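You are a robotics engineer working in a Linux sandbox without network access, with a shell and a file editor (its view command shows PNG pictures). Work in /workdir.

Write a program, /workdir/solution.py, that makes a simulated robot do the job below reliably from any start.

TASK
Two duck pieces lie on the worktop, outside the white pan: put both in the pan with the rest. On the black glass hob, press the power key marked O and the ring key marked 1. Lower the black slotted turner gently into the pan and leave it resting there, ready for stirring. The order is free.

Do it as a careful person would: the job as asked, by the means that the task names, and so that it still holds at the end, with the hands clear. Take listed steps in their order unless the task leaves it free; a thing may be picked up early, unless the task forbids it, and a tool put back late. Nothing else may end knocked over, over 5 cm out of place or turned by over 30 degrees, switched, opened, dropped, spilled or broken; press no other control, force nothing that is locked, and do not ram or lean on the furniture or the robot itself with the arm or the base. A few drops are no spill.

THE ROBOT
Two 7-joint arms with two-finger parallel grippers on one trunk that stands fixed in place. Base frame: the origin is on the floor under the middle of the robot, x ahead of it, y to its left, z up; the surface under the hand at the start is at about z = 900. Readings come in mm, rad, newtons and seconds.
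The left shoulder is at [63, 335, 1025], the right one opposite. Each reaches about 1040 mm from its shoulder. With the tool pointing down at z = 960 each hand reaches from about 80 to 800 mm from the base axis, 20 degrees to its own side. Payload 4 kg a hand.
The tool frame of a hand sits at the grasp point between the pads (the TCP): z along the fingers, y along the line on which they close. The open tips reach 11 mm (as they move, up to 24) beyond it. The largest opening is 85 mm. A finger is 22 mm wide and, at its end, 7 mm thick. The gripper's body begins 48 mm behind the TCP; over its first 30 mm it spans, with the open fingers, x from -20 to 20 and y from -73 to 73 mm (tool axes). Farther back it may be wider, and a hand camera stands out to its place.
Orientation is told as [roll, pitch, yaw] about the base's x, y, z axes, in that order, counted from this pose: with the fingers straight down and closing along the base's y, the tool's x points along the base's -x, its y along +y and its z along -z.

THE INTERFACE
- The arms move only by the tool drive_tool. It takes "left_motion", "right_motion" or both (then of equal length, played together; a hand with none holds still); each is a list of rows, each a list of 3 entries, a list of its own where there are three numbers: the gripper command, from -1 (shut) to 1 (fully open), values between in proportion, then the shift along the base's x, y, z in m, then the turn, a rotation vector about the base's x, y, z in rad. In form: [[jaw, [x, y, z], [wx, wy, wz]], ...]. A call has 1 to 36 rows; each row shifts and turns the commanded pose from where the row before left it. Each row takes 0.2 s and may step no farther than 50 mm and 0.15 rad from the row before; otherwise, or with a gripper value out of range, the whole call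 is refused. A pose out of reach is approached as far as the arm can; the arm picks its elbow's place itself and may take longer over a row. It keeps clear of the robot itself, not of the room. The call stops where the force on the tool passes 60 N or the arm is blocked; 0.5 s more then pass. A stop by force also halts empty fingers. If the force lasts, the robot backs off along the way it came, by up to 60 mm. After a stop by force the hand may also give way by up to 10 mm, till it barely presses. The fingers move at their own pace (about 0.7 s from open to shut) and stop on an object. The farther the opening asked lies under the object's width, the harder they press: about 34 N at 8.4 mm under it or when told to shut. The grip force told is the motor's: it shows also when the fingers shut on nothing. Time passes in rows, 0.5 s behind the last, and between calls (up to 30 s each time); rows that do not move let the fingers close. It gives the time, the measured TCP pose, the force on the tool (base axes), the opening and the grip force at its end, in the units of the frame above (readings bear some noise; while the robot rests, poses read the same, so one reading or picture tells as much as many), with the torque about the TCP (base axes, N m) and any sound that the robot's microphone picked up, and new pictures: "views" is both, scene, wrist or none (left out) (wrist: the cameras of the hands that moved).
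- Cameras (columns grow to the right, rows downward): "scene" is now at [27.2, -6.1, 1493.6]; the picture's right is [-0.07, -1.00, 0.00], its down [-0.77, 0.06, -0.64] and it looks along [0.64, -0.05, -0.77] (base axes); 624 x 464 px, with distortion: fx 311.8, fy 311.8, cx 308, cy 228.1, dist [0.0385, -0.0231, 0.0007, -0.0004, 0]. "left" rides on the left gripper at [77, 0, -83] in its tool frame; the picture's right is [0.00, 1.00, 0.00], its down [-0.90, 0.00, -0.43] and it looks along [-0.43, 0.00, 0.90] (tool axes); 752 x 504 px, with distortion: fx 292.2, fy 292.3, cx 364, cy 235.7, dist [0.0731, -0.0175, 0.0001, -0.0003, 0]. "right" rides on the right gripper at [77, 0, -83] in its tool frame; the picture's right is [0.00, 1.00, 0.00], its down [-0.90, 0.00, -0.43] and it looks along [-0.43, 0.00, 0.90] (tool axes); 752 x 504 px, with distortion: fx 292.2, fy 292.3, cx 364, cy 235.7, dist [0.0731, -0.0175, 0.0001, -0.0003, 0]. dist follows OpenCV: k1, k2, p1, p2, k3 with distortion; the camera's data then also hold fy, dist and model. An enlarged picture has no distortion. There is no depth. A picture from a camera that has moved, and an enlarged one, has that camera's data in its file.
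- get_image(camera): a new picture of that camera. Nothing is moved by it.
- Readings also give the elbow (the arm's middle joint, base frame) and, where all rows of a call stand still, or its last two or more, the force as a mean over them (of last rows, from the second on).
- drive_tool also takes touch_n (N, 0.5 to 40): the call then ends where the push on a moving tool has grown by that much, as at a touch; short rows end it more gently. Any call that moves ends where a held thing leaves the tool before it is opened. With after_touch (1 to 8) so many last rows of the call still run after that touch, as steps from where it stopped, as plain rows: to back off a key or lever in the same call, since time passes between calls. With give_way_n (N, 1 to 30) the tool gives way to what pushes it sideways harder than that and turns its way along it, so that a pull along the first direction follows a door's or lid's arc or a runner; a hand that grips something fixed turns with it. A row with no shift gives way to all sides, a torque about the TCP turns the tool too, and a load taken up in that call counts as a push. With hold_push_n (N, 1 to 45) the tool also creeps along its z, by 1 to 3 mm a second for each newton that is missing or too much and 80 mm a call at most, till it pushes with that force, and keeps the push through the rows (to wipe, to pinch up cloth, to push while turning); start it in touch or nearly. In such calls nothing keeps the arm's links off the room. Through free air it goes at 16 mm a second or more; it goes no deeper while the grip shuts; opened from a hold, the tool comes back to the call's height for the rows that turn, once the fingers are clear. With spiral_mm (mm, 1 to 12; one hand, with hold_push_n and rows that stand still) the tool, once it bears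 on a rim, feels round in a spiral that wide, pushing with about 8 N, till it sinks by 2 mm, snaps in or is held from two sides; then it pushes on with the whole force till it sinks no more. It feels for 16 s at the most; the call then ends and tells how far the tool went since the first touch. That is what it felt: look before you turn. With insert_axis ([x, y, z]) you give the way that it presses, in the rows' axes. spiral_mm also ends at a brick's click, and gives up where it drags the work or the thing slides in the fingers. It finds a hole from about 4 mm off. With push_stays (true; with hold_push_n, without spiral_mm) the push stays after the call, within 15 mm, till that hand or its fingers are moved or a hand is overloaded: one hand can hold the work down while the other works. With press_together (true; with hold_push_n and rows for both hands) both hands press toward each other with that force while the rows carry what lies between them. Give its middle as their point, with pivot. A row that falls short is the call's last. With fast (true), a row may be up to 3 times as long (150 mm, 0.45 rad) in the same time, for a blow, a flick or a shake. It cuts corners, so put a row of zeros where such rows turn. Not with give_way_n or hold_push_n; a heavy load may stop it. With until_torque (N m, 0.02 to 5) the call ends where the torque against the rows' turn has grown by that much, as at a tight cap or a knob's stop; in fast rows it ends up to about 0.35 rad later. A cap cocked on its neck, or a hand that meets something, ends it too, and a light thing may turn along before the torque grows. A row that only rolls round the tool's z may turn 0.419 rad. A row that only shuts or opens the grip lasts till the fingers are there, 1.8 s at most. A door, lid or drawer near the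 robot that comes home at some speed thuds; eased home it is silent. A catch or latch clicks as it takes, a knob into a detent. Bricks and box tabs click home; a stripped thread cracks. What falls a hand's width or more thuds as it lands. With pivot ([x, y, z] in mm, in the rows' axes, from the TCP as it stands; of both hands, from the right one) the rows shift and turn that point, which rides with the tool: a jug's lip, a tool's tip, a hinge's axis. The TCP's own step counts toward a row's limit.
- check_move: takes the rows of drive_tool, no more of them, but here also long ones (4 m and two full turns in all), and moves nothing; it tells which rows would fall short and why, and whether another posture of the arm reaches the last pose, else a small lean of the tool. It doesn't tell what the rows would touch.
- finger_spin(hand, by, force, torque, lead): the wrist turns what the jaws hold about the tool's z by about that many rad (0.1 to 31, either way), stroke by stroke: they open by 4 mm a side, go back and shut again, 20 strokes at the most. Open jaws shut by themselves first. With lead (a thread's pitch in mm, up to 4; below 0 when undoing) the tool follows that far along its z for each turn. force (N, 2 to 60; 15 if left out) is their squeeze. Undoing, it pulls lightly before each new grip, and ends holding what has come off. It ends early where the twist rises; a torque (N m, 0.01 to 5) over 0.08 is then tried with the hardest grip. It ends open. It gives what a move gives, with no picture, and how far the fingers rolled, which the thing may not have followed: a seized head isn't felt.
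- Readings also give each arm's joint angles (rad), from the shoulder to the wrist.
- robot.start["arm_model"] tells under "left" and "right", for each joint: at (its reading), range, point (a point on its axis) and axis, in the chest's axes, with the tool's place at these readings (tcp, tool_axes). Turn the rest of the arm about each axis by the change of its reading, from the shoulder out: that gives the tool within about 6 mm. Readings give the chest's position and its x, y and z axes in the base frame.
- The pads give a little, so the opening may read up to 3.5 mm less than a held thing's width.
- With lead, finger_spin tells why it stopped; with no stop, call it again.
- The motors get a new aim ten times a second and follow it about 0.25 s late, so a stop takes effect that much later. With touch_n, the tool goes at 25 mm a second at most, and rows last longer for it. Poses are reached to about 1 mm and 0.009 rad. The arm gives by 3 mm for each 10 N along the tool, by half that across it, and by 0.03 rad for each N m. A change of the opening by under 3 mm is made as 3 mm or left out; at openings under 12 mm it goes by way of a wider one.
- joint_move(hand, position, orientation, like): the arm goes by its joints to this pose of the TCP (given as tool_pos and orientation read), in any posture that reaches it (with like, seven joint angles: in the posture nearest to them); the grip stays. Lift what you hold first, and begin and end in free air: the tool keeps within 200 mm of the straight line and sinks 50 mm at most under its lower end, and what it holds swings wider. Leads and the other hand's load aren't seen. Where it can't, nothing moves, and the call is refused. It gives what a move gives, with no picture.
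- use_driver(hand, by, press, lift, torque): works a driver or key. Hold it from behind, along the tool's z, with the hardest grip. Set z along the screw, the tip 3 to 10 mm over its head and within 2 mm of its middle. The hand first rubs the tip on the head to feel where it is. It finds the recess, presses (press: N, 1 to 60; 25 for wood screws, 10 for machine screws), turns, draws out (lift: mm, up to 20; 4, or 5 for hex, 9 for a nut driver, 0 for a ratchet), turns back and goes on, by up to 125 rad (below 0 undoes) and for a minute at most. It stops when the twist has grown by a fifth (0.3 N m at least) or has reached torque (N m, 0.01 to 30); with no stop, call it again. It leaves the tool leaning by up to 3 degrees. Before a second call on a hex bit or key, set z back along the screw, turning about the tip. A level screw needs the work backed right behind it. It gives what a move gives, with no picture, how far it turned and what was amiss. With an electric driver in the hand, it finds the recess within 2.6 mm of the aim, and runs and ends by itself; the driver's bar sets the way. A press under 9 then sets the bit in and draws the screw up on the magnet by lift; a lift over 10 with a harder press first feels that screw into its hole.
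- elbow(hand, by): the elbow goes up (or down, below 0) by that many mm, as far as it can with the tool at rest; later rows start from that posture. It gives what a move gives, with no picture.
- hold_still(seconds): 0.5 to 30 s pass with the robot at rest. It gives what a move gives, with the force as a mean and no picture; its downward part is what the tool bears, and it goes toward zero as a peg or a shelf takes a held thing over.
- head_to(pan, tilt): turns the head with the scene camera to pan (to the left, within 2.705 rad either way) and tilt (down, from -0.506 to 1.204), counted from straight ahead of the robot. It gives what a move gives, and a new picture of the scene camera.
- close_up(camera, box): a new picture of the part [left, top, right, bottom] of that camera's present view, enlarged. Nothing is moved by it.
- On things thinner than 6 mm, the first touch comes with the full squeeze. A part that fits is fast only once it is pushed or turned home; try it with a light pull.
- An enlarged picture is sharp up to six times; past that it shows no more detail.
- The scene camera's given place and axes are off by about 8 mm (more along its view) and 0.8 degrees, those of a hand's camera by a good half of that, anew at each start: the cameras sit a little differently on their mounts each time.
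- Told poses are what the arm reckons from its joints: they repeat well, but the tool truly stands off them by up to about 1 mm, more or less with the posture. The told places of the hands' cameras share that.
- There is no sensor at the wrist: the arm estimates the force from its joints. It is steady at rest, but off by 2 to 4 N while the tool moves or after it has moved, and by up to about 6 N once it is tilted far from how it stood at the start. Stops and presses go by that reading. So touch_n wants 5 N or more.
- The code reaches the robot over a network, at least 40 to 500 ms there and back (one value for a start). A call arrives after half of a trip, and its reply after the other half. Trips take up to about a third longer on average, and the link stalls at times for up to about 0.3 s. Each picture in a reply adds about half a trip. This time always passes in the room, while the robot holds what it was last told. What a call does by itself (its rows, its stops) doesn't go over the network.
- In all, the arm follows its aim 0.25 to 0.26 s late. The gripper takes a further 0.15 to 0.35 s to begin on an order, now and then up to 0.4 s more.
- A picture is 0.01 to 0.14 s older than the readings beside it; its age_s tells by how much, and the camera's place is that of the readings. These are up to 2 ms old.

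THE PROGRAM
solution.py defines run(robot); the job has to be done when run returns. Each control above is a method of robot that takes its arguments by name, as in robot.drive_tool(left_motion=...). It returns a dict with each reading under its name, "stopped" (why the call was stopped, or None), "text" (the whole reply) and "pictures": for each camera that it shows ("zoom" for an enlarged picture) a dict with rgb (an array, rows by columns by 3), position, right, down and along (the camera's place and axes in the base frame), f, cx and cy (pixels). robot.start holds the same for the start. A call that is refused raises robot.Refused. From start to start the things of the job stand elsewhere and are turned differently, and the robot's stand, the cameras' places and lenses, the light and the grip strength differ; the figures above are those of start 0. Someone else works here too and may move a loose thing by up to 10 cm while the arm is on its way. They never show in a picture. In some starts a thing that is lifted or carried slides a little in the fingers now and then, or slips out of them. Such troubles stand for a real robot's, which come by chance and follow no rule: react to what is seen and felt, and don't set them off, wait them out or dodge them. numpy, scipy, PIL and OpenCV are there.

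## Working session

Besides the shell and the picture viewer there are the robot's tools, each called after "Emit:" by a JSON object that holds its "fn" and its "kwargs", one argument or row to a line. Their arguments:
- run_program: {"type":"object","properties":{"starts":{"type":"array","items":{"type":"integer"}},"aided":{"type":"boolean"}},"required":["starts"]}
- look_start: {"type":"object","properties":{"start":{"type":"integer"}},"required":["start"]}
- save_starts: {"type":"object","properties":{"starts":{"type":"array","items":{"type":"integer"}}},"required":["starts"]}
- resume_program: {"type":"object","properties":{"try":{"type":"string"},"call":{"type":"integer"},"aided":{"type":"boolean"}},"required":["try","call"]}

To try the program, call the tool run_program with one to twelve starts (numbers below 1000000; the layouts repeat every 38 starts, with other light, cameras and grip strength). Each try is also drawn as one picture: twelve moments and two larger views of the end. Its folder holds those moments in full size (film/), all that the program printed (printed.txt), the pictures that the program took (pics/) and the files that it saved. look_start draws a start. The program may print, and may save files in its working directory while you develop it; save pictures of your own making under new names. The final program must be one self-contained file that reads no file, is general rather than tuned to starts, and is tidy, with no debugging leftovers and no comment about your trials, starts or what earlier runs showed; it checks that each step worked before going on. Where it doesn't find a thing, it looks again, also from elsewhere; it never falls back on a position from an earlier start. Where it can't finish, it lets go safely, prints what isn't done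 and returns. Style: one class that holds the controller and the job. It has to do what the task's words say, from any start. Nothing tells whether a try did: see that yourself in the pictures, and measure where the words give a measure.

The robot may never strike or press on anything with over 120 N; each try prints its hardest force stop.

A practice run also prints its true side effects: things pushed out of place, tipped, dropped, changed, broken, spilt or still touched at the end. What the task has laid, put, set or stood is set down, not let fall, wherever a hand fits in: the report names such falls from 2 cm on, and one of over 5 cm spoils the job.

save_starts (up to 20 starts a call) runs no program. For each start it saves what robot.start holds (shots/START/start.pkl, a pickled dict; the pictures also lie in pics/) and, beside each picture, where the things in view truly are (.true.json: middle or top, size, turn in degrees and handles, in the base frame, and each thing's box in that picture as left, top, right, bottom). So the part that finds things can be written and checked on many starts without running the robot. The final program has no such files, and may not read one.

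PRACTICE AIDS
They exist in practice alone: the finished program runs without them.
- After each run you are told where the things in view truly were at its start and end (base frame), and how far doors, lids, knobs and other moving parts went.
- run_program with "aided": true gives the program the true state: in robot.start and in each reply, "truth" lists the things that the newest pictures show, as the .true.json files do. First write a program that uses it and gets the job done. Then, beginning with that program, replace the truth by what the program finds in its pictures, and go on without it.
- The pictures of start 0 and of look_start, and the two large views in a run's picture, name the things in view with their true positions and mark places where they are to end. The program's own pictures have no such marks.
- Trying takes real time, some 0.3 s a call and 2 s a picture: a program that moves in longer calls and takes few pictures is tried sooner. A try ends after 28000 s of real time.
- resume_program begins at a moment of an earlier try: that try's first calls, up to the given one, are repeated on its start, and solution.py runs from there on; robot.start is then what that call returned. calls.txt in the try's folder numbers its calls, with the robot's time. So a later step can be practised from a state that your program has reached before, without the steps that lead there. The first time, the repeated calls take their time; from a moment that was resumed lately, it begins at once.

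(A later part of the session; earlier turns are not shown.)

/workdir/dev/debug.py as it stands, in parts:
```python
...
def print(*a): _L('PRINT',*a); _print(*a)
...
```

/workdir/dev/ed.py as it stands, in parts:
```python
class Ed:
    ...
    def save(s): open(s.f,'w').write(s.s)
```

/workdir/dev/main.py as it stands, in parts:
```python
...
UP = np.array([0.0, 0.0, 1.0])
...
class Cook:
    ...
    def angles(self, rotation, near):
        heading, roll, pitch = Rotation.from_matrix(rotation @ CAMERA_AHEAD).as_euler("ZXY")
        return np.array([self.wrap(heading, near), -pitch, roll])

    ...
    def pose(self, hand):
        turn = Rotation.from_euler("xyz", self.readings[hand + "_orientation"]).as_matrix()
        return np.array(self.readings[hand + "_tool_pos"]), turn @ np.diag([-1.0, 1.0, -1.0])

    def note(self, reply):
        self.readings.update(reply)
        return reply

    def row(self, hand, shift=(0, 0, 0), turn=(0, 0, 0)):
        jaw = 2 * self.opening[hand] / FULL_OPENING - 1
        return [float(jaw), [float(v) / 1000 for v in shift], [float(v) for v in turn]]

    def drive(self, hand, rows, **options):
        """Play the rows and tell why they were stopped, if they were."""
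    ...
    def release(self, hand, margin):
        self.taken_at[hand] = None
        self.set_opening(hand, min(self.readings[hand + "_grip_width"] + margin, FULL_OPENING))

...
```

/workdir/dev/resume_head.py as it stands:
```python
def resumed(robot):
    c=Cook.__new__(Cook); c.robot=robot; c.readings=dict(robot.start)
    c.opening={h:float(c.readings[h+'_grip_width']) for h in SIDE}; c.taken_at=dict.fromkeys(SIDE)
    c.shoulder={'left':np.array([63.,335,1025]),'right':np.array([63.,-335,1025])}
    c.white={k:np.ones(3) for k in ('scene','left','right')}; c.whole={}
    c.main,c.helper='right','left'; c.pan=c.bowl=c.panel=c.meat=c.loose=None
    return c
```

```bash
cd /workdir && sed -n 480,960p dev/main.py
```

```text
            moments = cv2.moments(outline)
            centre = np.array([moments["m10"] / moments["m00"], moments["m01"] / moments["m00"], places[0, 0, 2]])
            ray = centre - shot["position"]
            hidden = [np.linalg.norm((centre + ray * (rim[2] - centre[2]) / ray[2] - rim)[:2]) < radius
                      for rim, radius in ((self.pan, PAN_RADIUS), (self.bowl, BOWL_RADIUS + 8)) if rim is not None]
            if narrow > 14 and wide < 85 and centre[0] < self.pan[0] - 40 and not any(hidden):
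                ducks.append((centre, outline[:, 0]))
        return sorted(ducks, key=lambda duck: np.linalg.norm(duck[0][:2] - near[:2]))

    # ------------------------------------------------------------------ looking round

    def views(self):
        """Pictures of the worktop: from the head with the hands out of the way, then from the hands."""
        for pan, tilt in HEAD_VIEWS:
            for hand in SIDE:
                self.park(hand)
            if np.abs(np.subtract(self.readings["head pan, tilt"], (pan, tilt))).max() > 0.02:
                self.note(self.robot.head_to(pan=pan, tilt=tilt))
            yield self.picture("scene")
        for hand in SIDE:
            shot = self.look_down(hand, AHEAD + (0, SIDE[hand] * 200, 0), HOVER + 160, least_tilt=25)
            self.park(hand)
            yield shot

    def look_down(self, hand, place, height, least_tilt=0):
        """A hand camera's picture of a place, with the TCP above it at this height."""
        self.rise(hand, HOVER - 30)
        self.move(hand, *self.within_reach(hand, np.r_[place[:2], height], least_tilt))
        return self.picture(hand)

    def find_fixtures(self):
        """Find the pan, the keys and the bowl roughly, and give the hands their roles."""
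        for shot in self.views():
            pan_score, pan, _ = self.find_pan(shot, AHEAD, (400, 560), 3)
            panel_score, *panel = self.find_panel(shot, AHEAD, (300, 500), 2, np.arange(-12, 13, 3) * DEG)
            if pan_score > 0.15 and panel_score > 0.3:
                self.pan, self.panel = pan, panel
                score, bowl, _ = self.find_bowl(shot, AHEAD, (400, 620), 3)
                self.bowl = bowl if score > 0.28 and np.linalg.norm(bowl - pan) > 250 else None
                self.main, self.helper = ("right", "left") if pan[1] < 0 else ("left", "right")
                self.refine_bowl()
                return True
        return False

    def refine_bowl(self):
        """The gripper may have to work right beside the bowl, so fix its place from close by."""
        if self.bowl is not None:
            hand = "left" if self.bowl[1] > 0 else "right"
            back = 45 * self.unit(self.bearing(hand, self.bowl))
            shot = self.look_down(hand, self.bowl - back, BOWL_RIM + 130, least_tilt=25)
            score, bowl, _ = self.find_bowl(shot, self.bowl, (190, 190), 1.5)
            if score > 0.3 and np.linalg.norm(bowl - self.bowl) < 80:
                self.bowl = bowl
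            self.park(hand)

    def look_over_pan(self, hand, back=35.0, least_tilt=30):
        """Fix the pan's place from above it, and give the picture."""
        place = self.pan - back * self.unit(self.bearing(hand, self.pan))
        shot = self.look_down(hand, place, PAN_RIM + 125, least_tilt)
        score, pan, _ = self.find_pan(shot, self.pan, (290, 290), 1.5)
        if score < 0.2:
            raise Trouble("the pan's rim isn't in view")
        self.pan = pan
        return shot

    def map_pan(self):
        """Note what lies where in the pan; tell by how many square mm the meat has grown."""
        self.opening[self.main] = FULL_OPENING
        shot = self.look_over_pan(self.main)
        view, seen, _ = self.top_view(shot, np.r_[self.pan[:2], PAN_FLOOR + 17], (160, 160), 1)
        floor = np.linalg.norm(PAN_CELLS, axis=2) < 122
        smooth = cv2.GaussianBlur(view, (0, 0), 1)
        meat = (self.redness(smooth) > 0.13).astype(np.uint8)
        meat = cv2.morphologyEx(meat, cv2.MORPH_CLOSE, self.disc(3, 1))
        meat = cv2.morphologyEx(meat, cv2.MORPH_OPEN, self.disc(9, 1))
        before, self.meat = self.meat, ((meat > 0) | ~seen) & floor

        between = floor & ~ndimage.binary_dilation(self.meat, self.disc(11, 1))
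        level = np.log(view[..., 1] + 20)
        rough = np.sqrt(cv2.GaussianBlur((level - cv2.GaussianBlur(level, (0, 0), 2)) ** 2, (0, 0), 2))
        grains = between & (rough > 0.045)
        yellow = self.redness(smooth[..., 1:])
        oil = between & (self.redness(smooth) < 0.08) & (yellow > np.percentile(yellow[between & ~grains], 25) + 0.1)
        oil = ndimage.binary_opening(oil, self.disc(9, 1))
        self.loose = (0.15 * grains + 1.2 * ndimage.gaussian_filter(1.0 * grains, 22)
                      + 1.5 * ndimage.binary_dilation(oil, self.disc(30, 1)))
        if before is None:
            return 0
        return int(ndimage.binary_opening(self.meat & ~before, self.disc(9, 1)).sum())

    # ------------------------------------------------------------------ the duck pieces

    def plan_duck_grip(self, hand, shot, ducks):
        """Across the piece's narrowest way, with room for the fingers: (place, rotation, width).

        The fingertips go down to the worktop, since a piece's sloping sides squeeze out of a higher grip.
        """
        centre, outline = ducks[0]
        ray = centre - shot["position"]
        smear = 0.6 * DUCK_HEIGHT * ray[:2] / ray[2]
        view, seen, places = self.top_view(shot, centre, (70, 70), 2)
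        grey = view.max(axis=2)
        offsets = places[..., :2] - centre[:2]
        outside = Delaunay(1.15 * (outline - centre[:2])).find_simplex(offsets) < 0
        things = [offsets[seen & outside & (grey < 0.3 * np.percentile(grey, 80))]]
        things += [other - centre[:2] for _, other in ducks[1:] for _ in range(10)]
        things = np.vstack(things)
        plans = []
        for twist, tilt in product(range(-120, 121, 5), (0, 10, 20, 30)):
            rotation = self.attitude(self.bearing(hand, centre) + twist * DEG, tilt * DEG)
            across = rotation[:2, 1]
            width = np.ptp(outline @ across) - abs(smear @ across)
            opening = min(width + DUCK_MARGIN, FULL_OPENING)
            place = np.r_[centre[:2], WORKTOP + 0.8 + 11 * np.sin(tilt * DEG)] - TIP_REACH * rotation[:, 2]
            place[:2] += 7 * rotation[:2, 2]
            if not all(self.reaches(hand, np.r_[place[:2], z], rotation) for z in (place[2], HOVER - 30)):
                continue
            beside = np.abs(things @ (across[1], -across[0])) < 16
            crowd = np.sum(beside & (np.abs(things @ across) < opening / 2 + 16))
            cost = (width + 0.15 * tilt + 0.02 * abs(twist) + min(0.3 * crowd, 20)
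                    + 2 * max(8 - self.clearance(place, rotation, opening), 0)
                    + 8 * sum(abs(across @ failed) > 0.94 for failed in self.failed_grips))
            plans.append((cost, (place, rotation, width)))
        if not plans:
            raise Trouble("the duck piece is out of reach")
        return min(plans, key=lambda plan: plan[0])[1]

    def pick_duck(self, hand, centre, back, height):
        """Look, line up, look again and take the piece; tell its width, or None if none is seen."""
        shot = self.look_down(hand, centre - back * self.unit(self.bearing(hand, centre)), height)
        for lined_up in (False, True, True, True):
            ducks = self.find_ducks(shot, centre, (160, 160), 1)
            if not ducks:
                return None
            moved = np.linalg.norm((ducks[0][0] - centre)[:2])
            if lined_up and moved < 15:
                break
            centre = ducks[0][0]
            place, rotation, width = self.plan_duck_grip(hand, shot, ducks)
            self.opening[hand] = min(width + DUCK_MARGIN, FULL_OPENING)
            self.move(hand, np.r_[place[:2], HOVER - 30], rotation)
            shot = self.picture(hand)
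        else:
            raise Trouble("the duck piece doesn't stay where it was seen")
        place[:2] += (ducks[0][0] - centre)[:2]
        self.reach_down(hand, place, rotation)
        self.close_lightly(hand, (14, min(width + 9, FULL_OPENING - JAW_STEP)))
        width = self.confirm_grasp(hand, (13, 55))
        force = self.readings[hand + "_gripper_force"]
        self.failed_grips.append(rotation[:2, 1])
        self.rise(hand, HOVER - 30)
        if self.readings[hand + "_gripper_force"] < min(0.6 * force, LIGHT_GRIP):
            raise Trouble("it is creeping out of the fingers")
        self.failed_grips.clear()
        return width

    def plan_duck_spot(self, hand, width):
        """The pose that sets the held piece on bare floor, away from the grains and oil that it would stir up."""
        taken = self.meat | (np.linalg.norm(PAN_CELLS, axis=2) > 112)
        crowd = (taken + self.loose + 0.2 * np.exp(-ndimage.distance_transform_edt(~taken) / 6)).astype(np.float32)
        x, y = np.mgrid[-50:51, -50:51]
        plans = []
        for twist in range(-60, 61, 15):
            heading = self.bearing(hand, self.pan) + twist * DEG
            along, across = x * np.cos(heading) + y * np.sin(heading), y * np.cos(heading) - x * np.sin(heading)
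            piece = (along / 22) ** 2 + (across / (width / 2 + 4)) ** 2 < 1
            fingers = (np.abs(along + 4) < 15) & (np.abs(across) < width / 2 + 13)
            overlap = cv2.filter2D(crowd, -1, np.maximum(2.0 * piece, fingers).astype(np.float32))
            hollows = (overlap == ndimage.minimum_filter(overlap, 15)) & ~taken
            for cell, tilt in product(zip(*np.nonzero(hollows)), range(15, 51, 5)):
                rotation = self.attitude(heading, tilt * DEG)
                place = np.r_[self.pan[:2] + PAN_CELLS[cell], PAN_FLOOR + 18] - 11 * rotation[:, 2]
                if self.reaches(hand, np.r_[place[:2], HOVER - 30], rotation):
                    plans.append((overlap[cell] + 3 * tilt + 0.3 * abs(twist), (place, rotation)))
        if not plans:
            raise Trouble("the pan is out of reach")
        return min(plans, key=lambda plan: plan[0])[1]

    def place_duck(self, hand, width):
        self.look_over_pan(hand)
        place, rotation = self.plan_duck_spot(hand, width)
        self.move(hand, np.r_[place[:2], HOVER - 30], rotation, step=25)
        self.move(hand, place + 35 * UP, step=15)
        self.lower(hand, place[2])
        self.release(hand, 10)
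        self.rise(hand, HOVER - 30)

    def next_duck(self, missed, thorough):
        """Where a piece lies outside the pan, if one is seen, and a close look that hasn't missed it yet."""
        for shot in self.views():
            for centre, _ in self.find_ducks(shot, AHEAD - (70, 0, 0), (380, 520), 2):
                misses = sum(np.linalg.norm(centre - other) < 25 for other in missed)
                if misses < len(CLOSE_LOOKS):
                    return centre, CLOSE_LOOKS[misses]
            if not thorough:
                break
        return None, None

    def put_ducks_in_pan(self):
        """Done when two pieces have arrived in the pan and none is seen outside it."""
        arrived, missed, carried = 0, [], False
        for _ in range(14):
            try:
                if carried or self.meat is None:
                    arrived += self.map_pan() > 200
                    carried = False
                centre, look = self.next_duck(missed, thorough=arrived < 2)
                if centre is None:
                    return arrived >= 2
                near = np.linalg.norm((centre - self.shoulder[self.main])[:2]) < 800
                hand = self.main if near else self.helper
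                width = self.pick_duck(hand, centre, *look)
                if width is None:
                    missed.append(centre)
                else:
                    carried = True
                    self.place_duck(hand, width)
                if hand != self.main:
                    self.park(hand)
            except Trouble as trouble:
                print("Duck piece:", trouble)
                self.let_go_safely()
        return False

    # ------------------------------------------------------------------ the keys

    def on_panel(self, along_row):
        centre, heading = self.panel
        return centre + along_row * self.unit(heading + 90 * DEG)

    def read_hob(self, hand):
        """Fix the keys' place from close by; give the red digits beside the three ring keys."""
        centre, heading = self.panel
        for back in (55, 20, 100):
            self.rise(hand, HOVER)
            self.move(hand, np.r_[centre[:2], HOVER] - back * self.unit(heading), self.attitude(heading, KEY_TILT))
            shot = self.picture(hand)
            score, *panel = self.find_panel(shot, centre, (75, 210), 0.75, heading + np.arange(-3, 3.1, 0.75) * DEG)
            if score > 0.28:
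                break
        else:
            raise Trouble("the keys aren't in view")
        self.panel = panel
        shot = self.picture(hand, self.on_panel(KEYS["2"] + DIGIT_BESIDE_KEY), (40, 85))
        views = [self.top_view(shot, self.on_panel(KEYS[ring] + DIGIT_BESIDE_KEY), (14, 11), 0.5)[0] for ring in "123"]
        return [np.clip((view[..., 0] - view[..., 1:].max(axis=2) - 20) / 60, 0, 1) for view in views]

    @staticmethod
    def hob_state(digits):
        """Whether the display is lit, and whether ring 1 shows other than the idle rings' zero."""
        lit = [digit.sum() > 40 for digit in digits]
        if sum(lit) < 2:
            return False, False
        likeness = [cv2.matchTemplate(np.pad(digits[0], 8), idle, cv2.TM_CCORR_NORMED).max() for idle in digits[1:]]
        return True, lit[0] and max(likeness) < 0.8

    def press(self, hand, key, force, beyond):
        """One short press with the lowest edge of the shut fingertips, this far beyond the key's middle."""
        self.opening[hand] = 0.0
        ahead, rotation = self.unit(self.panel[1]), self.attitude(self.panel[1], KEY_TILT)
        above = self.on_panel(KEYS[key]) + beyond * ahead + 14 * UP - rotation @ (-11, 0, TIP_REACH)
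        clear = above + 45 * UP - 45 * ahead
        self.move(hand, clear, rotation)
        self.move(hand, above, step=15)
        self.drive(hand, [self.row(hand, -2 * UP)] * int(12 + force / 3), touch_n=force, after_touch=1)
        self.move(hand, above, step=15)
        self.move(hand, clear, step=25)
        self.opening[hand] = FULL_OPENING

    def switch_on_ring(self):
        """Press the power key, then ring key 1; a key is pressed again, harder, only if it didn't take."""
        presses = {key: [(8, -1), (14, -6), (20, 4), (38, -1)] for key in "O1"}
        for _ in range(12):
            try:
                powered, ring_on = self.hob_state(self.read_hob(self.main))
                key = "1" if powered else "O"
                if ring_on or not presses[key]:
                    return ring_on
                self.press(self.main, key, *presses[key].pop(0))
            except Trouble as trouble:
                print("Hob:", trouble)
                self.let_go_safely()
        return False

    # ------------------------------------------------------------------ the turner

    def plan_turner_grip(self, centre, heading):
        """(hand, pose, opening, final): final if that hold can go on to lay the turner in the pan.

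        In a tight place the hand comes down off to one side, and a finger draws the handle in.
        """
        ahead, left = self.unit(heading), self.unit(heading + 90 * DEG)
        plans = []
        for hand, along, tilt, back in product(SIDE, (-130, -100, -80, -60, -45, -35, -25),
                                               (0, 15, 25, 35, 40, 45), (0, 180)):
            rotation = self.attitude(heading + back * DEG, tilt * DEG)
            place = centre + along * ahead - 16 * rotation[:, 2]
            place[2] = WORKTOP + 1 + np.abs(rotation[2]) @ (11, 0, TIP_REACH)
            if not (self.reaches(hand, place, rotation) and self.reaches(hand, np.r_[place[:2], HOVER], rotation)):
                continue
            final = hand == self.main and not back and tilt >= 35 and -60 <= along <= -35
            for aside in range(-24, 25, 8):
                pose, opening = (place + aside * left, rotation), TURNER_OPENING + 1.5 * abs(aside)
                cost = (60 * (not final) + 0.3 * abs(along + 45) + 0.3 * abs(tilt - (37 if final else 20))
                        + 0.6 * abs(aside) + 8 * max(14 - self.clearance(*pose, opening), 0))
                plans.append((cost, (hand, pose, opening, final)))
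        if not plans:
            raise Trouble("the turner is out of reach")
        return min(plans, key=lambda plan: plan[0])[1]

    def spot_turner(self, shot, centre):
        """The turner's middle and the way its blade points, from a hand camera."""
        near = np.r_[centre[:2], WORKTOP + 13]
        score, centre, heading = self.find_turner(shot, near, 140, 3, np.arange(0, 360, 4) * DEG)

        def relief(places):
            return WORKTOP + 4 + np.interp((places - centre) @ self.unit(heading), TURNER_ALONG, TURNER_UNDERSIDE)

        for cell, spread in ((2, 4 * DEG), (1.25, 2 * DEG)):
            headings = heading + np.linspace(-spread, spread, 9)
            score, centre, heading = self.find_turner(shot, centre, 30, cell, headings, relief)
        if score < 0.4:
            raise Trouble("the turner isn't where it was seen")
        return centre, heading

    def pick_turner(self, centre, heading):
        """Take the turner by its handle: (hand, final, the hand's pose in the turner's own frame)."""
        hand = self.plan_turner_grip(centre, heading)[0]
        shot = self.look_down(hand, centre, HOVER + 85, least_tilt=25)
        centre, heading = self.spot_turner(shot, centre)
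        for _ in range(4):
            hand, (place, rotation), opening, final = self.plan_turner_grip(centre, heading)
            self.park(self.helper if hand == self.main else self.main)
            self.move(hand, np.r_[place[:2], HOVER], rotation)
            planned = self.frame(np.r_[centre[:2], WORKTOP], heading)
            centre, heading = self.spot_turner(self.picture(hand), centre)
            lying = self.frame(np.r_[centre[:2], WORKTOP], heading)
            hold = self.relative((place, rotation), planned)
            if np.linalg.norm(lying[0] - planned[0]) < 18 and np.abs(lying[1] - planned[1]).max() < 0.08:
                break
        else:
            raise Trouble("the turner doesn't stay where it was seen")
        place, rotation = self.absolute(hold, lying)
        self.opening[hand] = opening
        self.move(hand, np.r_[place[:2], HOVER - 15], rotation)
        self.reach_down(hand, place, rotation)
        self.set_opening(hand, 0.0)
        self.confirm_grasp(hand, (10, 28))
        hold = hold[0] * (1, 0, 1), hold[1]
        self.lift_turner(hand, hold)
        return hand, final, hold

    def lift_turner(self, hand, hold):
        """Draw it out from under any rim or handle first, where it would catch."""
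        place, rotation = self.pose(hand)
        edges = np.vstack([np.c_[TURNER_ALONG, side * TURNER_HALF_WIDTH, TURNER_UNDERSIDE] for side in (-1, 1)])
        edges = place + (edges - hold[0]) @ hold[1] @ rotation.T

        def cost(shift):
            room = [self.clearance(place + share * shift, rotation, 20) for share in (0.5, 1)]
            return np.linalg.norm(shift) + 20 * max(12 - min(self.gap(edges + shift), *room), 0)

        shift = min((np.array([x, y, 0.0]) for x, y in product(range(-100, 101, 10), repeat=2)), key=cost)
        if shift.any():
            self.move(hand, place + shift + 6 * UP, step=10)
            self.taken_at[hand] = place + shift, rotation
        self.move(hand, np.r_[(place + shift)[:2], HOVER], step=15)

    def relay_turner(self, hand, hold):
        """Lay the turner on the strip before the hob, where the main hand can take it the right way."""
        side = SIDE[self.helper]
        lying = self.frame(np.array([self.panel[0][0] - 160, side * 130, WORKTOP]), side * 60 * DEG)
        self.set_down(hand, *self.absolute(hold, lying))

    def plan_turner_rest(self, hand, hold):
        """Where the blade lies lowest with the handle on the rim: that point of the rim, heading, pitch."""
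        radius = np.linalg.norm(PAN_CELLS, axis=2)
        ground = np.maximum(np.interp(radius, (112, 135, PAN_RADIUS), (PAN_FLOOR, PAN_FLOOR + 22, PAN_RIM)),
                            PAN_FLOOR + 24 * self.meat)
        along = np.repeat(np.arange(-30, 165, 5), 7)
        across = np.tile(np.linspace(-1, 1, 7), len(along) // 7) * np.interp(along, TURNER_ALONG, TURNER_HALF_WIDTH)
        under = np.interp(along, TURNER_ALONG, TURNER_UNDERSIDE) - TURNER_ON_RIM[2]
        lever = along - TURNER_ON_RIM[0]
        plans = []
        for twist, aside in product(range(-50, 51, 5), range(-25, 26, 5)):
            heading = self.bearing(hand, self.pan) + twist * DEG
            ahead, left = self.unit(heading), self.unit(heading + 90 * DEG)
            rim = aside * left - np.sqrt(PAN_RADIUS ** 2 - aside ** 2) * ahead
            cells = rim + lever[:, None] * ahead + across[:, None] * left
            below = ndimage.map_coordinates(ground, (cells[:, :2] - PAN_CELLS[0, 0]).T, order=0, mode="nearest")
            pitch = np.arcsin(np.min((PAN_RIM + under - below) / lever))
            place, rotation = self.absolute(hold, self.resting(rim, heading, pitch + BLADE_FIRST))
            if self.reaches(hand, place + 70 * UP, rotation):
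                plans.append((-pitch / DEG + 0.04 * abs(twist) + 0.06 * abs(aside), (rim, heading, pitch)))
        if not plans:
            raise Trouble("the pan is out of reach")
        return min(plans, key=lambda plan: plan[0])[1]

    def resting(self, rim, heading, pitch):
        """The turner's frame with its handle on the rim, at this offset from the pan's middle."""
        place, rotation = self.frame(self.pan + rim, heading, pitch)
        return place - rotation @ TURNER_ON_RIM, rotation

    def lay_turner_in_pan(self, hand, hold):
        """Lower it blade first till the handle meets the rim, and let go."""
        self.look_over_pan(hand, back=80, least_tilt=35)
        rim, heading, pitch = self.plan_turner_rest(hand, hold)
        place, rotation = self.absolute(hold, self.resting(rim, heading, pitch + BLADE_FIRST))
        self.move(hand, place + 70 * UP, rotation, step=25)
        self.move(hand, place + 40 * UP, step=10)
        self.lower(hand, place[2] - 18)
        self.release(hand, 18)
        self.move(hand, self.pose(hand)[0] + 60 * UP - 15 * self.unit(heading), step=15)

    def turner_rests_in_pan(self):
        """Whether its blade and its middle are seen well inside the rim."""
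        self.opening[self.main] = FULL_OPENING
        back = 60 * self.unit(self.bearing(self.main, self.pan))
        shot = self.look_down(self.main, self.pan - back, PAN_RIM + 135, least_tilt=30)
        score, centre, heading = self.find_turner_in_pan(shot)
        inside = [np.linalg.norm((centre + along * self.unit(heading) - self.pan)[:2]) for along in (-20, 150)]
        return score > 0.35 and inside[0] < PAN_RADIUS - 25 and inside[1] < PAN_RADIUS - 10

    def locate_turner(self):
        """The turner's middle and heading, if it is seen outside the pan."""
        for shot in self.views():
            score, centre, heading = self.find_turner(shot, AHEAD, 400, 3, np.arange(0, 360, 4) * DEG)
            if score > 0.45 and np.linalg.norm((centre - self.pan)[:2]) > PAN_RADIUS:
                return centre, heading
        return None

    def put_turner_in_pan(self):
        for _ in range(9):
            try:
                if self.meat is None:
                    self.map_pan()
                lying = self.locate_turner()
                if lying is None:
                    return self.turner_rests_in_pan()
                hand, final, hold = self.pick_turner(*lying)
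                if not final:
                    self.relay_turner(hand, hold)
                    continue
                self.lay_turner_in_pan(hand, hold)
                if self.turner_rests_in_pan():
                    return True
            except Trouble as trouble:
                print("Turner:", trouble)
                self.let_go_safely()
        return False

    # ------------------------------------------------------------------ the job

    def run(self):
        steps = {"the duck pieces put in the pan": self.put_ducks_in_pan,
                 "the turner laid in the pan": self.put_turner_in_pan,
                 "the power key and ring key 1 pressed": self.switch_on_ring}
        undone = list(steps)
        try:
            if self.find_fixtures():
                for name, step in steps.items():
                    if step():
                        undone.remove(name)
            else:
                print("The pan and the hob's keys weren't found.")
        except (Trouble, self.robot.Refused) as trouble:
            print("Stopped:", trouble)
        self.let_go_safely()
        print("Not done: " + "; ".join(undone) if undone else "All done.")


def run(robot):
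    Cook(robot).run()
```

```bash
cd /workdir && python3 - <<'E'
from PIL import Image
names=['094_right','097_right','107_right','116_right']
ims=[Image.open(f'runs/019_start64/pics/{n}.png') for n in names]
w,h=ims[0].size
s=Image.new('RGB',(2*w,2*h))
for i,im in enumerate(ims): s.paste(im,((i%2)*w,(i//2)*h))
s.save('dev/v.png')
E
cat runs/019_start64/calls.txt | sed -n 60,100p; cat runs/019_start64/printed.txt; cat runs/019_start64/pics/107_right.json; ls runs/019_start64 runs/019_start64/film
```

```text
60 120.3 s get_image
61 123.4 s drive_tool
62 125.1 s drive_tool
63 128.5 s drive_tool
64 130.2 s drive_tool
65 131.4 s drive_tool
66 133.2 s drive_tool
67 136.0 s drive_tool
68 136.2 s get_image
69 139.5 s drive_tool
70 142.4 s joint_move
71 142.5 s get_image
72 142.8 s get_image
73 149.8 s drive_tool
74 150.0 s get_image
75 154.1 s drive_tool
76 154.3 s get_image
77 156.8 s drive_tool
78 159.5 s drive_tool
79 164.6 s drive_tool
80 165.5 s drive_tool
81 167.5 s drive_tool
82 170.3 s drive_tool
83 174.0 s drive_tool
84 174.2 s get_image
85 175.9 s drive_tool
86 177.6 s drive_tool
87 185.0 s drive_tool
88 186.6 s drive_tool
89 187.9 s drive_tool
90 190.0 s drive_tool
91 191.7 s drive_tool
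92 191.8 s get_image
93 196.2 s drive_tool
94 199.0 s joint_move
95 199.2 s get_image
96 202.2 s head_to
97 202.5 s get_image
98 205.8 s head_to
99 206.1 s get_image
100 210.9 s drive_tool
Not done: the turner laid in the pan
{"position": [727.0, -127.1, 1200.3], "right": [0.2962, -0.9551, -0.0017], "down": [-0.9417, -0.2917, -0.1681], "along": [0.16, 0.0513, -0.9858], "f": 292.2, "cx": 364.0, "cy": 235.7, "fy": 292.3, "dist": [0.0731, -0.0175, 0.0001, -0.0003, 0], "model": "radial", "age_s": 0.046}runs/019_start64:
calls.txt
film
film.png
pics
printed.txt
solution.py

runs/019_start64/film:
00_0s.png
01_14s.png
02_30s.png
03_56s.png
04_80s.png
05_100s.png
06_120s.png
07_143s.png
08_185s.png
09_202s.png
10_219s.png
11_268s.png
```

View /workdir/dev/v.png

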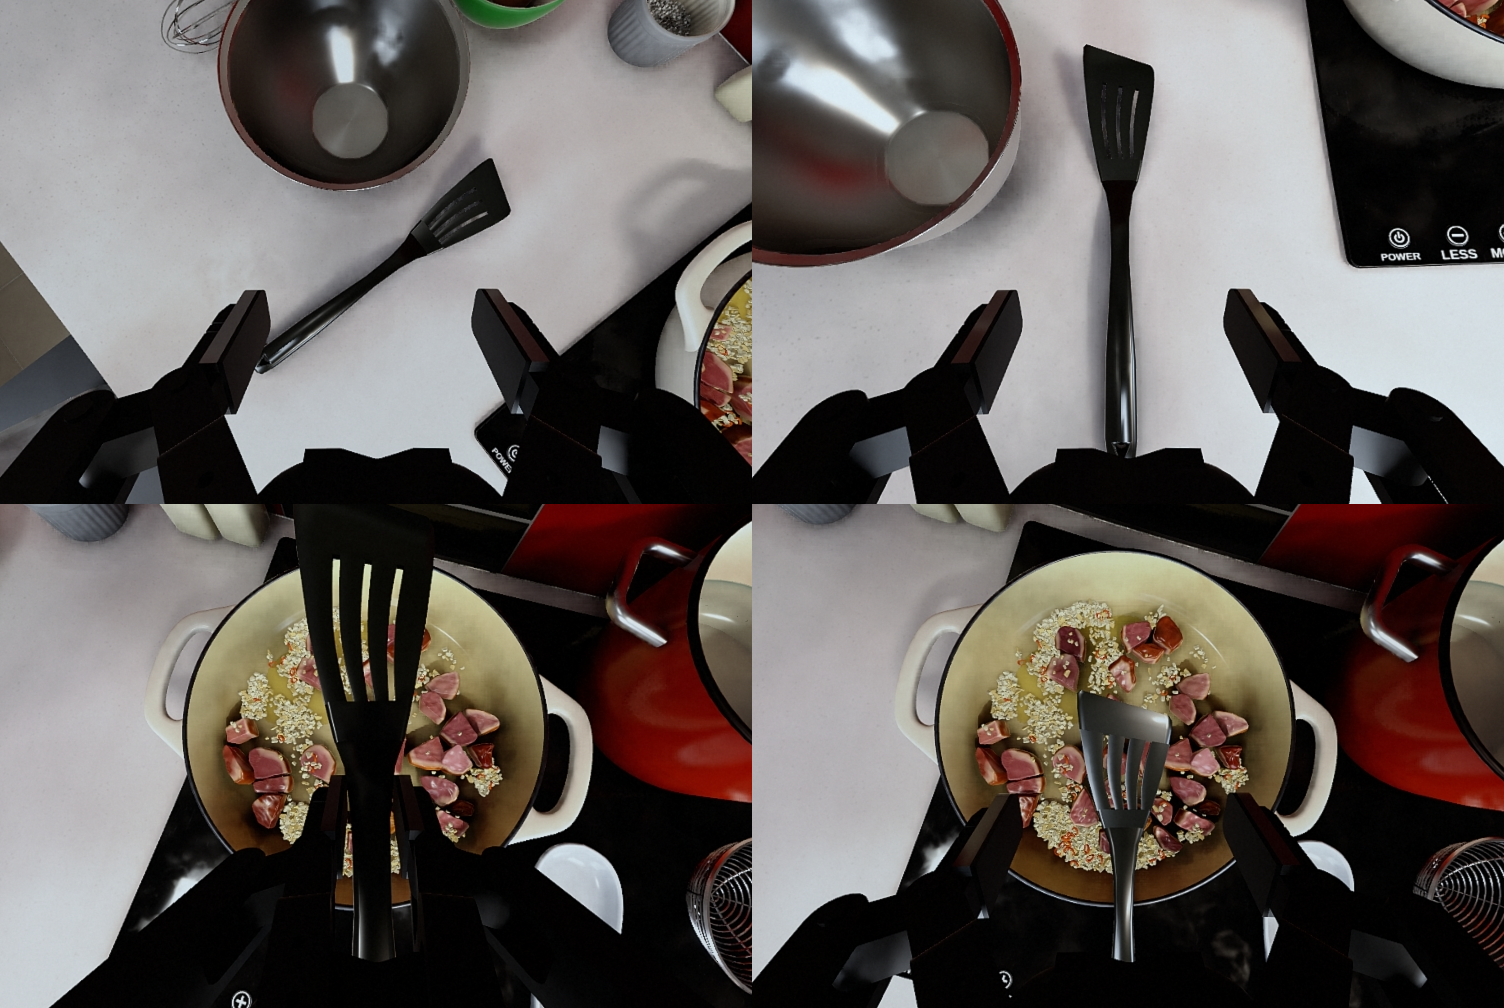

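```bash
cd /workdir && for s in 62 65 69 70 71 73; do echo $s $(ls runs/019_start$s/pics | grep png | tr '\n' ' '); done; sed -n 70,92p runs/019_start62/calls.txt | tr '\n' ';'
```

```text
62 000_left.png 000_right.png 000_scene.png 005_scene.png 006_scene.png 008_left.png 012_right.png 016_scene.png 018_right.png 021_right.png 035_right.png 046_right.png 050_scene.png 053_right.png 055_right.png 074_right.png 084_right.png 087_scene.png 088_scene.png 090_right.png 093_right.png 103_right.png 112_right.png 115_right.png 116_zoom.png 125_right.png 126_zoom.png 135_right.png 136_zoom.png
65 000_left.png 000_right.png 000_scene.png 005_scene.png 006_scene.png 008_left.png 012_right.png 016_scene.png 018_right.png 021_right.png 039_right.png 050_right.png 054_scene.png 056_right.png 059_right.png 073_right.png 084_right.png 087_scene.png 088_scene.png 090_left.png 093_left.png 109_scene.png 111_right.png 114_right.png 122_right.png 131_right.png 133_right.png 134_zoom.png 144_right.png 145_zoom.png 154_right.png 155_zoom.png
69 000_left.png 000_right.png 000_scene.png 005_scene.png 006_scene.png 008_left.png 012_right.png 016_scene.png 018_right.png 021_right.png 038_right.png 048_right.png 052_scene.png 054_right.png 057_right.png 073_right.png 085_right.png 089_scene.png 090_scene.png 092_right.png 095_right.png 105_right.png 114_right.png 117_right.png 118_zoom.png 127_right.png 128_zoom.png 137_right.png 138_zoom.png
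70 000_left.png 000_right.png 000_scene.png 005_scene.png 006_scene.png 008_left.png 012_right.png 016_scene.png 018_right.png 021_right.png 038_right.png 048_right.png 052_scene.png 054_right.png 057_right.png 072_scene.png 074_right.png 076_right.png 092_right.png 102_right.png 106_scene.png 107_scene.png 109_left.png 112_left.png 130_scene.png 132_right.png 134_right.png 144_right.png 153_right.png 155_right.png 156_zoom.png 165_right.png 166_zoom.png 175_right.png 176_zoom.png
71 000_left.png 000_right.png 000_scene.png 005_scene.png 006_scene.png 008_left.png 012_right.png 016_scene.png 018_right.png 021_right.png 034_right.png 044_right.png 048_scene.png 050_right.png 053_right.png 067_right.png 077_right.png 080_scene.png 081_scene.png 083_right.png 086_right.png 096_right.png 105_right.png 108_right.png 109_zoom.png 118_right.png 119_zoom.png 128_right.png 129_zoom.png
73 000_left.png 000_right.png 000_scene.png 005_scene.png 006_scene.png 008_left.png 012_right.png 016_scene.png 019_right.png 021_right.png 035_right.png 046_right.png 050_scene.png 053_right.png 055_right.png 072_right.png 081_right.png 085_scene.png 086_scene.png 088_right.png 091_right.png 101_right.png 110_right.png 113_right.png 114_zoom.png 123_right.png 124_zoom.png 133_right.png 134_zoom.png
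70 148.3 s drive_tool;71 148.5 s get_image;72 152.8 s drive_tool;73 153.0 s get_image;74 155.7 s drive_tool;75 157.5 s drive_tool;76 162.6 s drive_tool;77 163.7 s drive_tool;78 165.6 s drive_tool;79 168.4 s drive_tool;80 171.8 s drive_tool;81 172.0 s get_image;82 173.7 s drive_tool;83 175.4 s drive_tool;84 182.1 s drive_tool;85 183.8 s drive_tool;86 185.2 s drive_tool;87 188.1 s drive_tool;88 189.8 s drive_tool;89 189.9 s get_image;90 194.3 s drive_tool;91 194.4 s get_image;92 195.4 s close_up;
```

```bash
cd /workdir && cat dev/debug.py; cat dev/off.py | head -80; cat dev/resume_head.py
```

```text
# ---- debug wrapper (development only)
import pickle as _pk, time as _tm, functools as _ft, traceback as _tb
_log=[]; _shots=[]; _T0=_tm.time()
def _L(*a): _log.append(' '.join(str(x) for x in a))
def _r(v):
    if isinstance(v,dict): return 'shot%s'%v.get('id','')
    if isinstance(v,np.ndarray):
        if v.shape==(3,3):
            h,r,p=Rotation.from_matrix(v@CAMERA_AHEAD).as_euler('ZXY',degrees=True); return 'R(%.0f,%.0f,%.0f)'%(h,-p,r)
        return '['+','.join('%.0f'%x for x in v)+']' if v.ndim==1 and v.size<4 else '~'
    if isinstance(v,(list,tuple)): return '('+' '.join(_r(x) for x in v)+')'
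    if isinstance(v,(float,np.floating)): return '%.2f'%v
    return str(v)
def _wrap(name):
    f=getattr(Cook,name)
    def g(self,*a,**k):
        t=_tm.process_time()
        r=f(self,*a,**k)
        _L('  ',name,_r([x for x in a if isinstance(x,(str,dict))]),'->',_r(r),'cpu%.1f'%(_tm.process_time()-t)); return r
    setattr(Cook,name,g)
for _n in ['find_pan','find_bowl','find_panel','find_turner','find_turner_in_pan','find_ducks','plan_duck_grip','plan_duck_spot','plan_turner_grip','plan_turner_rest','turner_rests_in_pan','map_pan']: _wrap(_n)
_hs=Cook.hob_state
def _hob(d):
    r=_hs(d); _L('   hob',[int(x.sum()) for x in d],[round(float(cv2.matchTemplate(np.pad(d[0],8),i,cv2.TM_CCORR_NORMED).max()),2) for i in d[1:]],r); return r
Cook.hob_state=staticmethod(_hob)
_pic=Cook.picture
def _picture(self,camera,*a):
    s=_pic(self,camera,*a); s['id']=len(_shots)
    _shots.append(dict(s,rgb=cv2.imencode('.jpg',np.clip(s['rgb']*self.white[camera]+.5,0,255).astype(np.uint8),[1,97])[1],white=self.white[camera],camera=camera,truth=self.readings.get('truth'),pan=self.pan,bowl=self.bowl,panel=self.panel,caller=_tb.extract_stack()[-3].name+'/'+_tb.extract_stack()[-2].name))
    return s
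Cook.picture=_picture
class _Rob:
    def __init__(s,r): s.r=r; s.start=r.start; s.Refused=r.Refused; s.n=0
    def __getattr__(s,name):
        f=getattr(s.r,name)
        def g(**k):
            if _tm.time()-_T0>5400: raise RuntimeError('real time guard')
            try: o=f(**k)
            except s.Refused as e: _L('REFUSED',name,str(e)[:300]); raise
            s.n+=1
            if o.get('time',0)>800: raise RuntimeError('sim time guard')
            if name=='joint_move':
                h=k['hand']; _L(s.n,'%.0fs'%o['time'],'rt%.0f'%(_tm.time()-_T0),h[0],'joint_move',o[h+'_tool_pos'],'q',np.round(o[h+'_joint angles'],1).tolist(),o['stopped'] or '')
            if name=='drive_tool':
                h='left' if 'left_motion' in k else 'right'
                who=[x.name for x in _tb.extract_stack()[:-1] if x.name not in ('drive','g')][-2:]
                _L(s.n,'%.0fs'%o['time'],'rt%.0f'%(_tm.time()-_T0),h[0],'/'.join(who),len(k[h+'_motion']),o[h+'_tool_pos'],'F',o[h+'_ft_force'],'w',o[h+'_grip_width'],'g',o[h+'_gripper_force'],'q',np.round(o[h+'_joint angles'],1).tolist(),(o['stopped'] or '')[:150],[l for l in o['text'].split('\n') if 'sound' in l or 'heard' in l] or '')
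            for t in o.get('truth',[]):
                if t['name']=='slotted turner' or (t['name']=='duck piece' and t['size'] in ([36,30,29],[31,39,25])):
                    key=t['name']+str(t['size']); v=(t['centre'],t['yaw'],t['tilt'],t['foot_top_z'])
                    if s.__dict__.get(key)!=v: s.__dict__[key]=v; _L('      TRUE',t['name'][:7],t['size'][0],*v)
            return o
        return g
_print=print
def print(*a): _L('PRINT',*a); _print(*a)
def run(robot):
    try: Cook(_Rob(robot)).run()
    except Exception: _L(_tb.format_exc()); raise
    finally:
        open('log.txt','w').write('\n'.join(_log)+'\n'); _pk.dump(_shots,open('shots.pkl','wb'))
import sys,json,pickle,time,numpy as np,cv2
sys.path.insert(0,'dev')
from main import *
class R: pass
def truth(s):
    th={}
    for c in ['scene','left','right']:
        for t in json.load(open(f'shots/{s%38}/pics/000_{c}.true.json'))['things']:
            if t['name']=='duck piece':
                if t['foot_top_z'][0]<903: th['duck%d'%t['size'][0]]=t
            else: th[t['name']]=t
    k=np.array(th['hob power key']['centre'])
    return dict(pan=np.array(th['shallow casserole pan']['centre']),panel=k-[0,130,0],bowl=k+[91,390,0],turner=np.array(th['slotted turner']['centre']),yaw=th['slotted turner']['yaw'],ducks=[np.array(th[k]['centre']) for k in th if k.startswith('duck')])
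def cook(s):
    r=R(); r.start=pickle.load(open(f'shots/{s}/start.pkl','rb')); return Cook(r)
def shot(c,cam):
    p=c.robot.start['pictures'][cam]; p=dict(p,rgb=p['rgb']/c.white[cam])
    if cam!='scene': p['gripper']=(*c.pose(cam),85.)
    return p
import glob,re
def runshots(d):
    S=pickle.load(open(d+'/shots.pkl','rb'))
    for s in S: s['raw']=cv2.imdecode(s['rgb'],1); s['rgb']=s['raw']/s['white']
    return S
_c=None
def bare(s=None):
    global _c
    _c=_c or cook(0)
    if s is not None: _c.pan,_c.bowl,_c.panel=s['pan'],s['bowl'],s['panel']
    return _c
def up(v):  # top view -> upright image
    return np.clip(v[::-1,::-1],0,255).astype(np.uint8).copy()
def sheet(ims,cols,name='dev/v.png'):
    h=max(i.shape[0] for i in ims); w=max(i.shape[1] for i in ims)
    ims=[np.pad(i if i.ndim==3 else np.dstack([i]*3),((0,h-i.shape[0]+2),(0,w-i.shape[1]+2),(0,0))) for i in ims]
    while len(ims)%cols: ims.append(ims[0]*0)
    cv2.imwrite(name,np.vstack([np.hstack(ims[k:k+cols]) for k in range(0,len(ims),cols)])[...,::-1])


def resumed(robot):
    c=Cook.__new__(Cook); c.robot=robot; c.readings=dict(robot.start)
    c.opening={h:float(c.readings[h+'_grip_width']) for h in SIDE}; c.taken_at=dict.fromkeys(SIDE)
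    c.shoulder={'left':np.array([63.,335,1025]),'right':np.array([63.,-335,1025])}
    c.white={k:np.ones(3) for k in ('scene','left','right')}; c.whole={}
    c.main,c.helper='right','left'; c.pan=c.bowl=c.panel=c.meat=c.loose=None
    return c
```

```bash
cd /workdir && python3 - <<'E'
from PIL import Image
names=[(64,'107_right'),(62,'103_right'),(69,'105_right'),(71,'096_right'),(73,'101_right'),(70,'144_right')]
ims=[Image.open(f'runs/019_start{s}/pics/{n}.png').resize((564,378)) for s,n in names]
w,h=ims[0].size
s=Image.new('RGB',(3*w,2*h))
for i,im in enumerate(ims): s.paste(im,((i%3)*w,(i//3)*h))
s.save('dev/v.png')
E
```

```text
(no output)
```

View /workdir/dev/v.png

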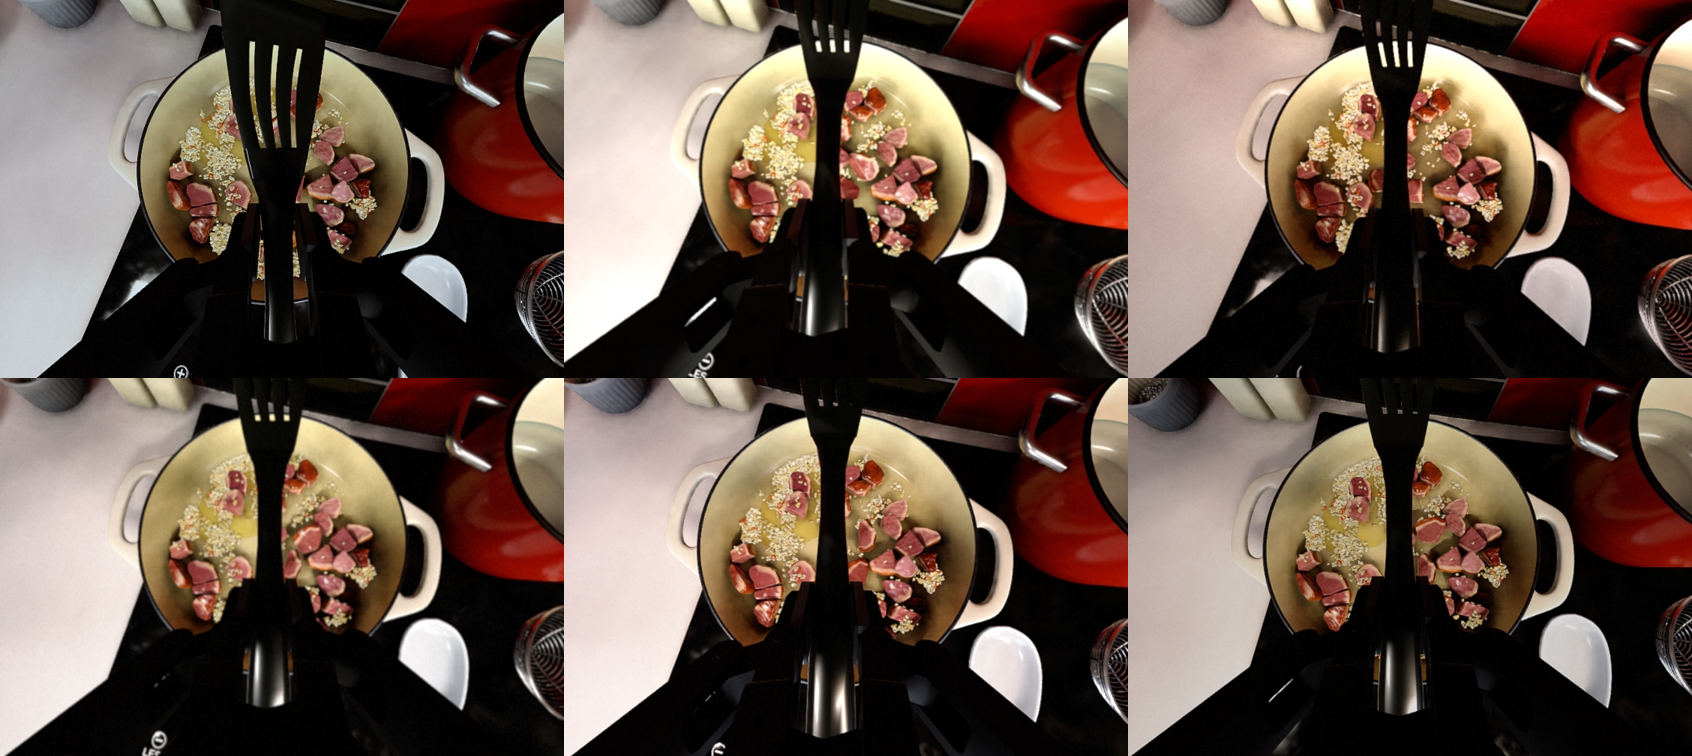

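```bash
cd /workdir && ls runs/019_start105/pics | grep png | tr '\n' ' '; echo; cat runs/019_start105/printed.txt; sed -n 12,75p runs/019_start105/calls.txt | sed 's/drive_tool/d/; s/ s / /' | tr '\n' ';'; ls runs/019_start105/film
```

```text
000_left.png 000_right.png 000_scene.png 005_scene.png 006_scene.png 008_left.png 012_right.png 016_scene.png 018_right.png 021_right.png 039_right.png 050_right.png 054_scene.png 056_right.png 059_right.png 077_right.png 086_right.png 090_scene.png 091_scene.png 093_right.png 096_right.png 105_right.png 115_right.png 118_right.png 119_zoom.png 128_right.png 129_zoom.png 138_right.png 139_zoom.png 
All done.
12 31.9 get_image;13 36.1 d;14 36.3 get_image;15 38.8 d;16 39.1 get_image;17 40.9 d;18 46.0 d;19 47.2 d;20 48.5 d;21 50.1 d;22 51.7 d;23 53.5 d;24 55.2 d;25 56.9 d;26 58.4 d;27 60.2 d;28 62.1 d;29 65.8 d;30 66.1 get_image;31 68.3 d;32 70.0 d;33 75.5 d;34 77.1 d;35 78.5 d;36 80.2 d;37 81.9 d;38 82.1 get_image;39 85.2 d;40 87.9 joint_move;41 88.1 get_image;42 93.0 d;43 93.2 get_image;44 95.0 d;45 95.2 get_image;46 97.0 d;47 102.2 d;48 103.5 d;49 105.1 d;50 106.8 d;51 108.5 d;52 110.0 d;53 111.6 d;54 113.2 d;55 114.8 d;56 116.0 d;57 117.9 d;58 121.9 d;59 122.1 get_image;60 124.4 d;61 126.2 d;62 130.9 d;63 132.7 d;64 134.0 d;65 135.7 d;66 137.4 d;67 137.6 get_image;68 140.7 d;69 143.6 joint_move;70 143.8 get_image;71 144.1 get_image;72 151.1 d;73 151.3 get_image;74 155.0 d;75 155.2 get_image;00_0s.png
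01_14s.png
02_29s.png
03_52s.png
04_68s.png
05_88s.png
06_102s.png
07_122s.png
08_144s.png
09_173s.png
10_206s.png
11_233s.png
```

```bash
cd /workdir && python3 - <<'E'
from PIL import Image
names=['012_right','021_right','039_right','050_right','077_right','086_right']
ims=[Image.open(f'runs/019_start105/pics/{n}.png').crop((126,0,626,420)) for n in names]
w,h=ims[0].size
s=Image.new('RGB',(3*w,2*h))
for i,im in enumerate(ims): s.paste(im,((i%3)*w,(i//3)*h))
s.save('dev/v.png')
E
```

```text
(no output)
```

View /workdir/dev/v.png

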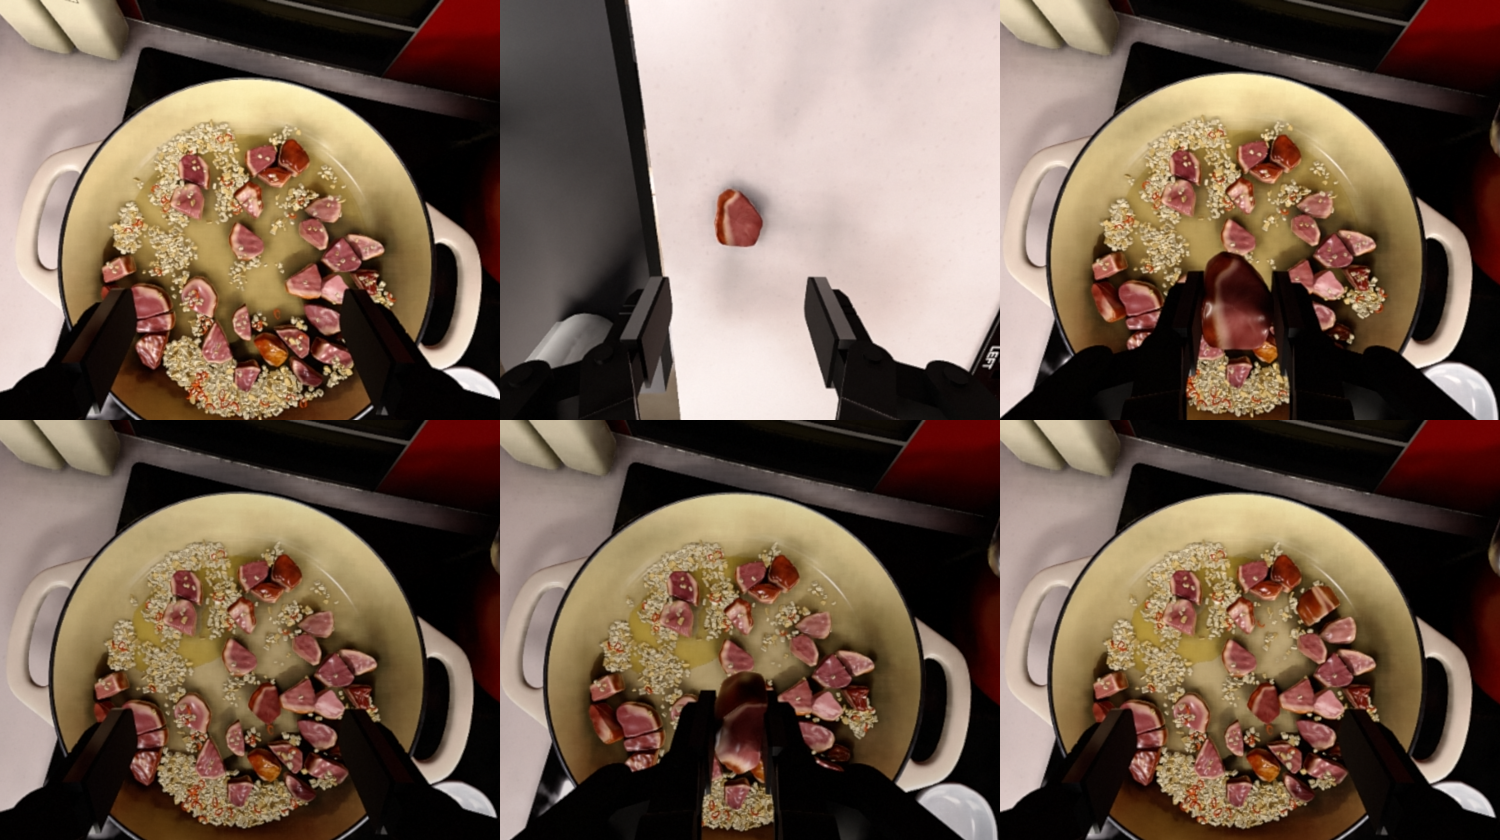

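```bash
cd /workdir && cp solution.py dev/main_v5.py && cmp solution.py dev/main.py; cat dev/main.py dev/resume_head.py > solution.py && cat >> solution.py <<'E'

def run(robot):
    c=resumed(robot); h='right'
    def show(tag):
        r=c.note(robot.get_image(camera=h))
        p,R=c.pose(h)
        d=[(t['centre'],t['yaw'],t['tilt'],t['foot_top_z']) for t in r.get('truth',[]) if t['name']=='duck piece' and t['size'] in ([36,30,29],[31,39,25])]
        print(tag,p.round(0),np.degrees(c.angles(R,0)).round(0),'w',r[h+'_grip_width'],'g',r[h+'_gripper_force'],'F',r[h+'_ft_force'],d)
    show('after lower')
    c.release(h,10); show('released')
    for i in range(6):
        c.drive(h,[c.row(h,UP*7.5)]*2); show('up%d'%i)
E
```

```text
(no output)
```

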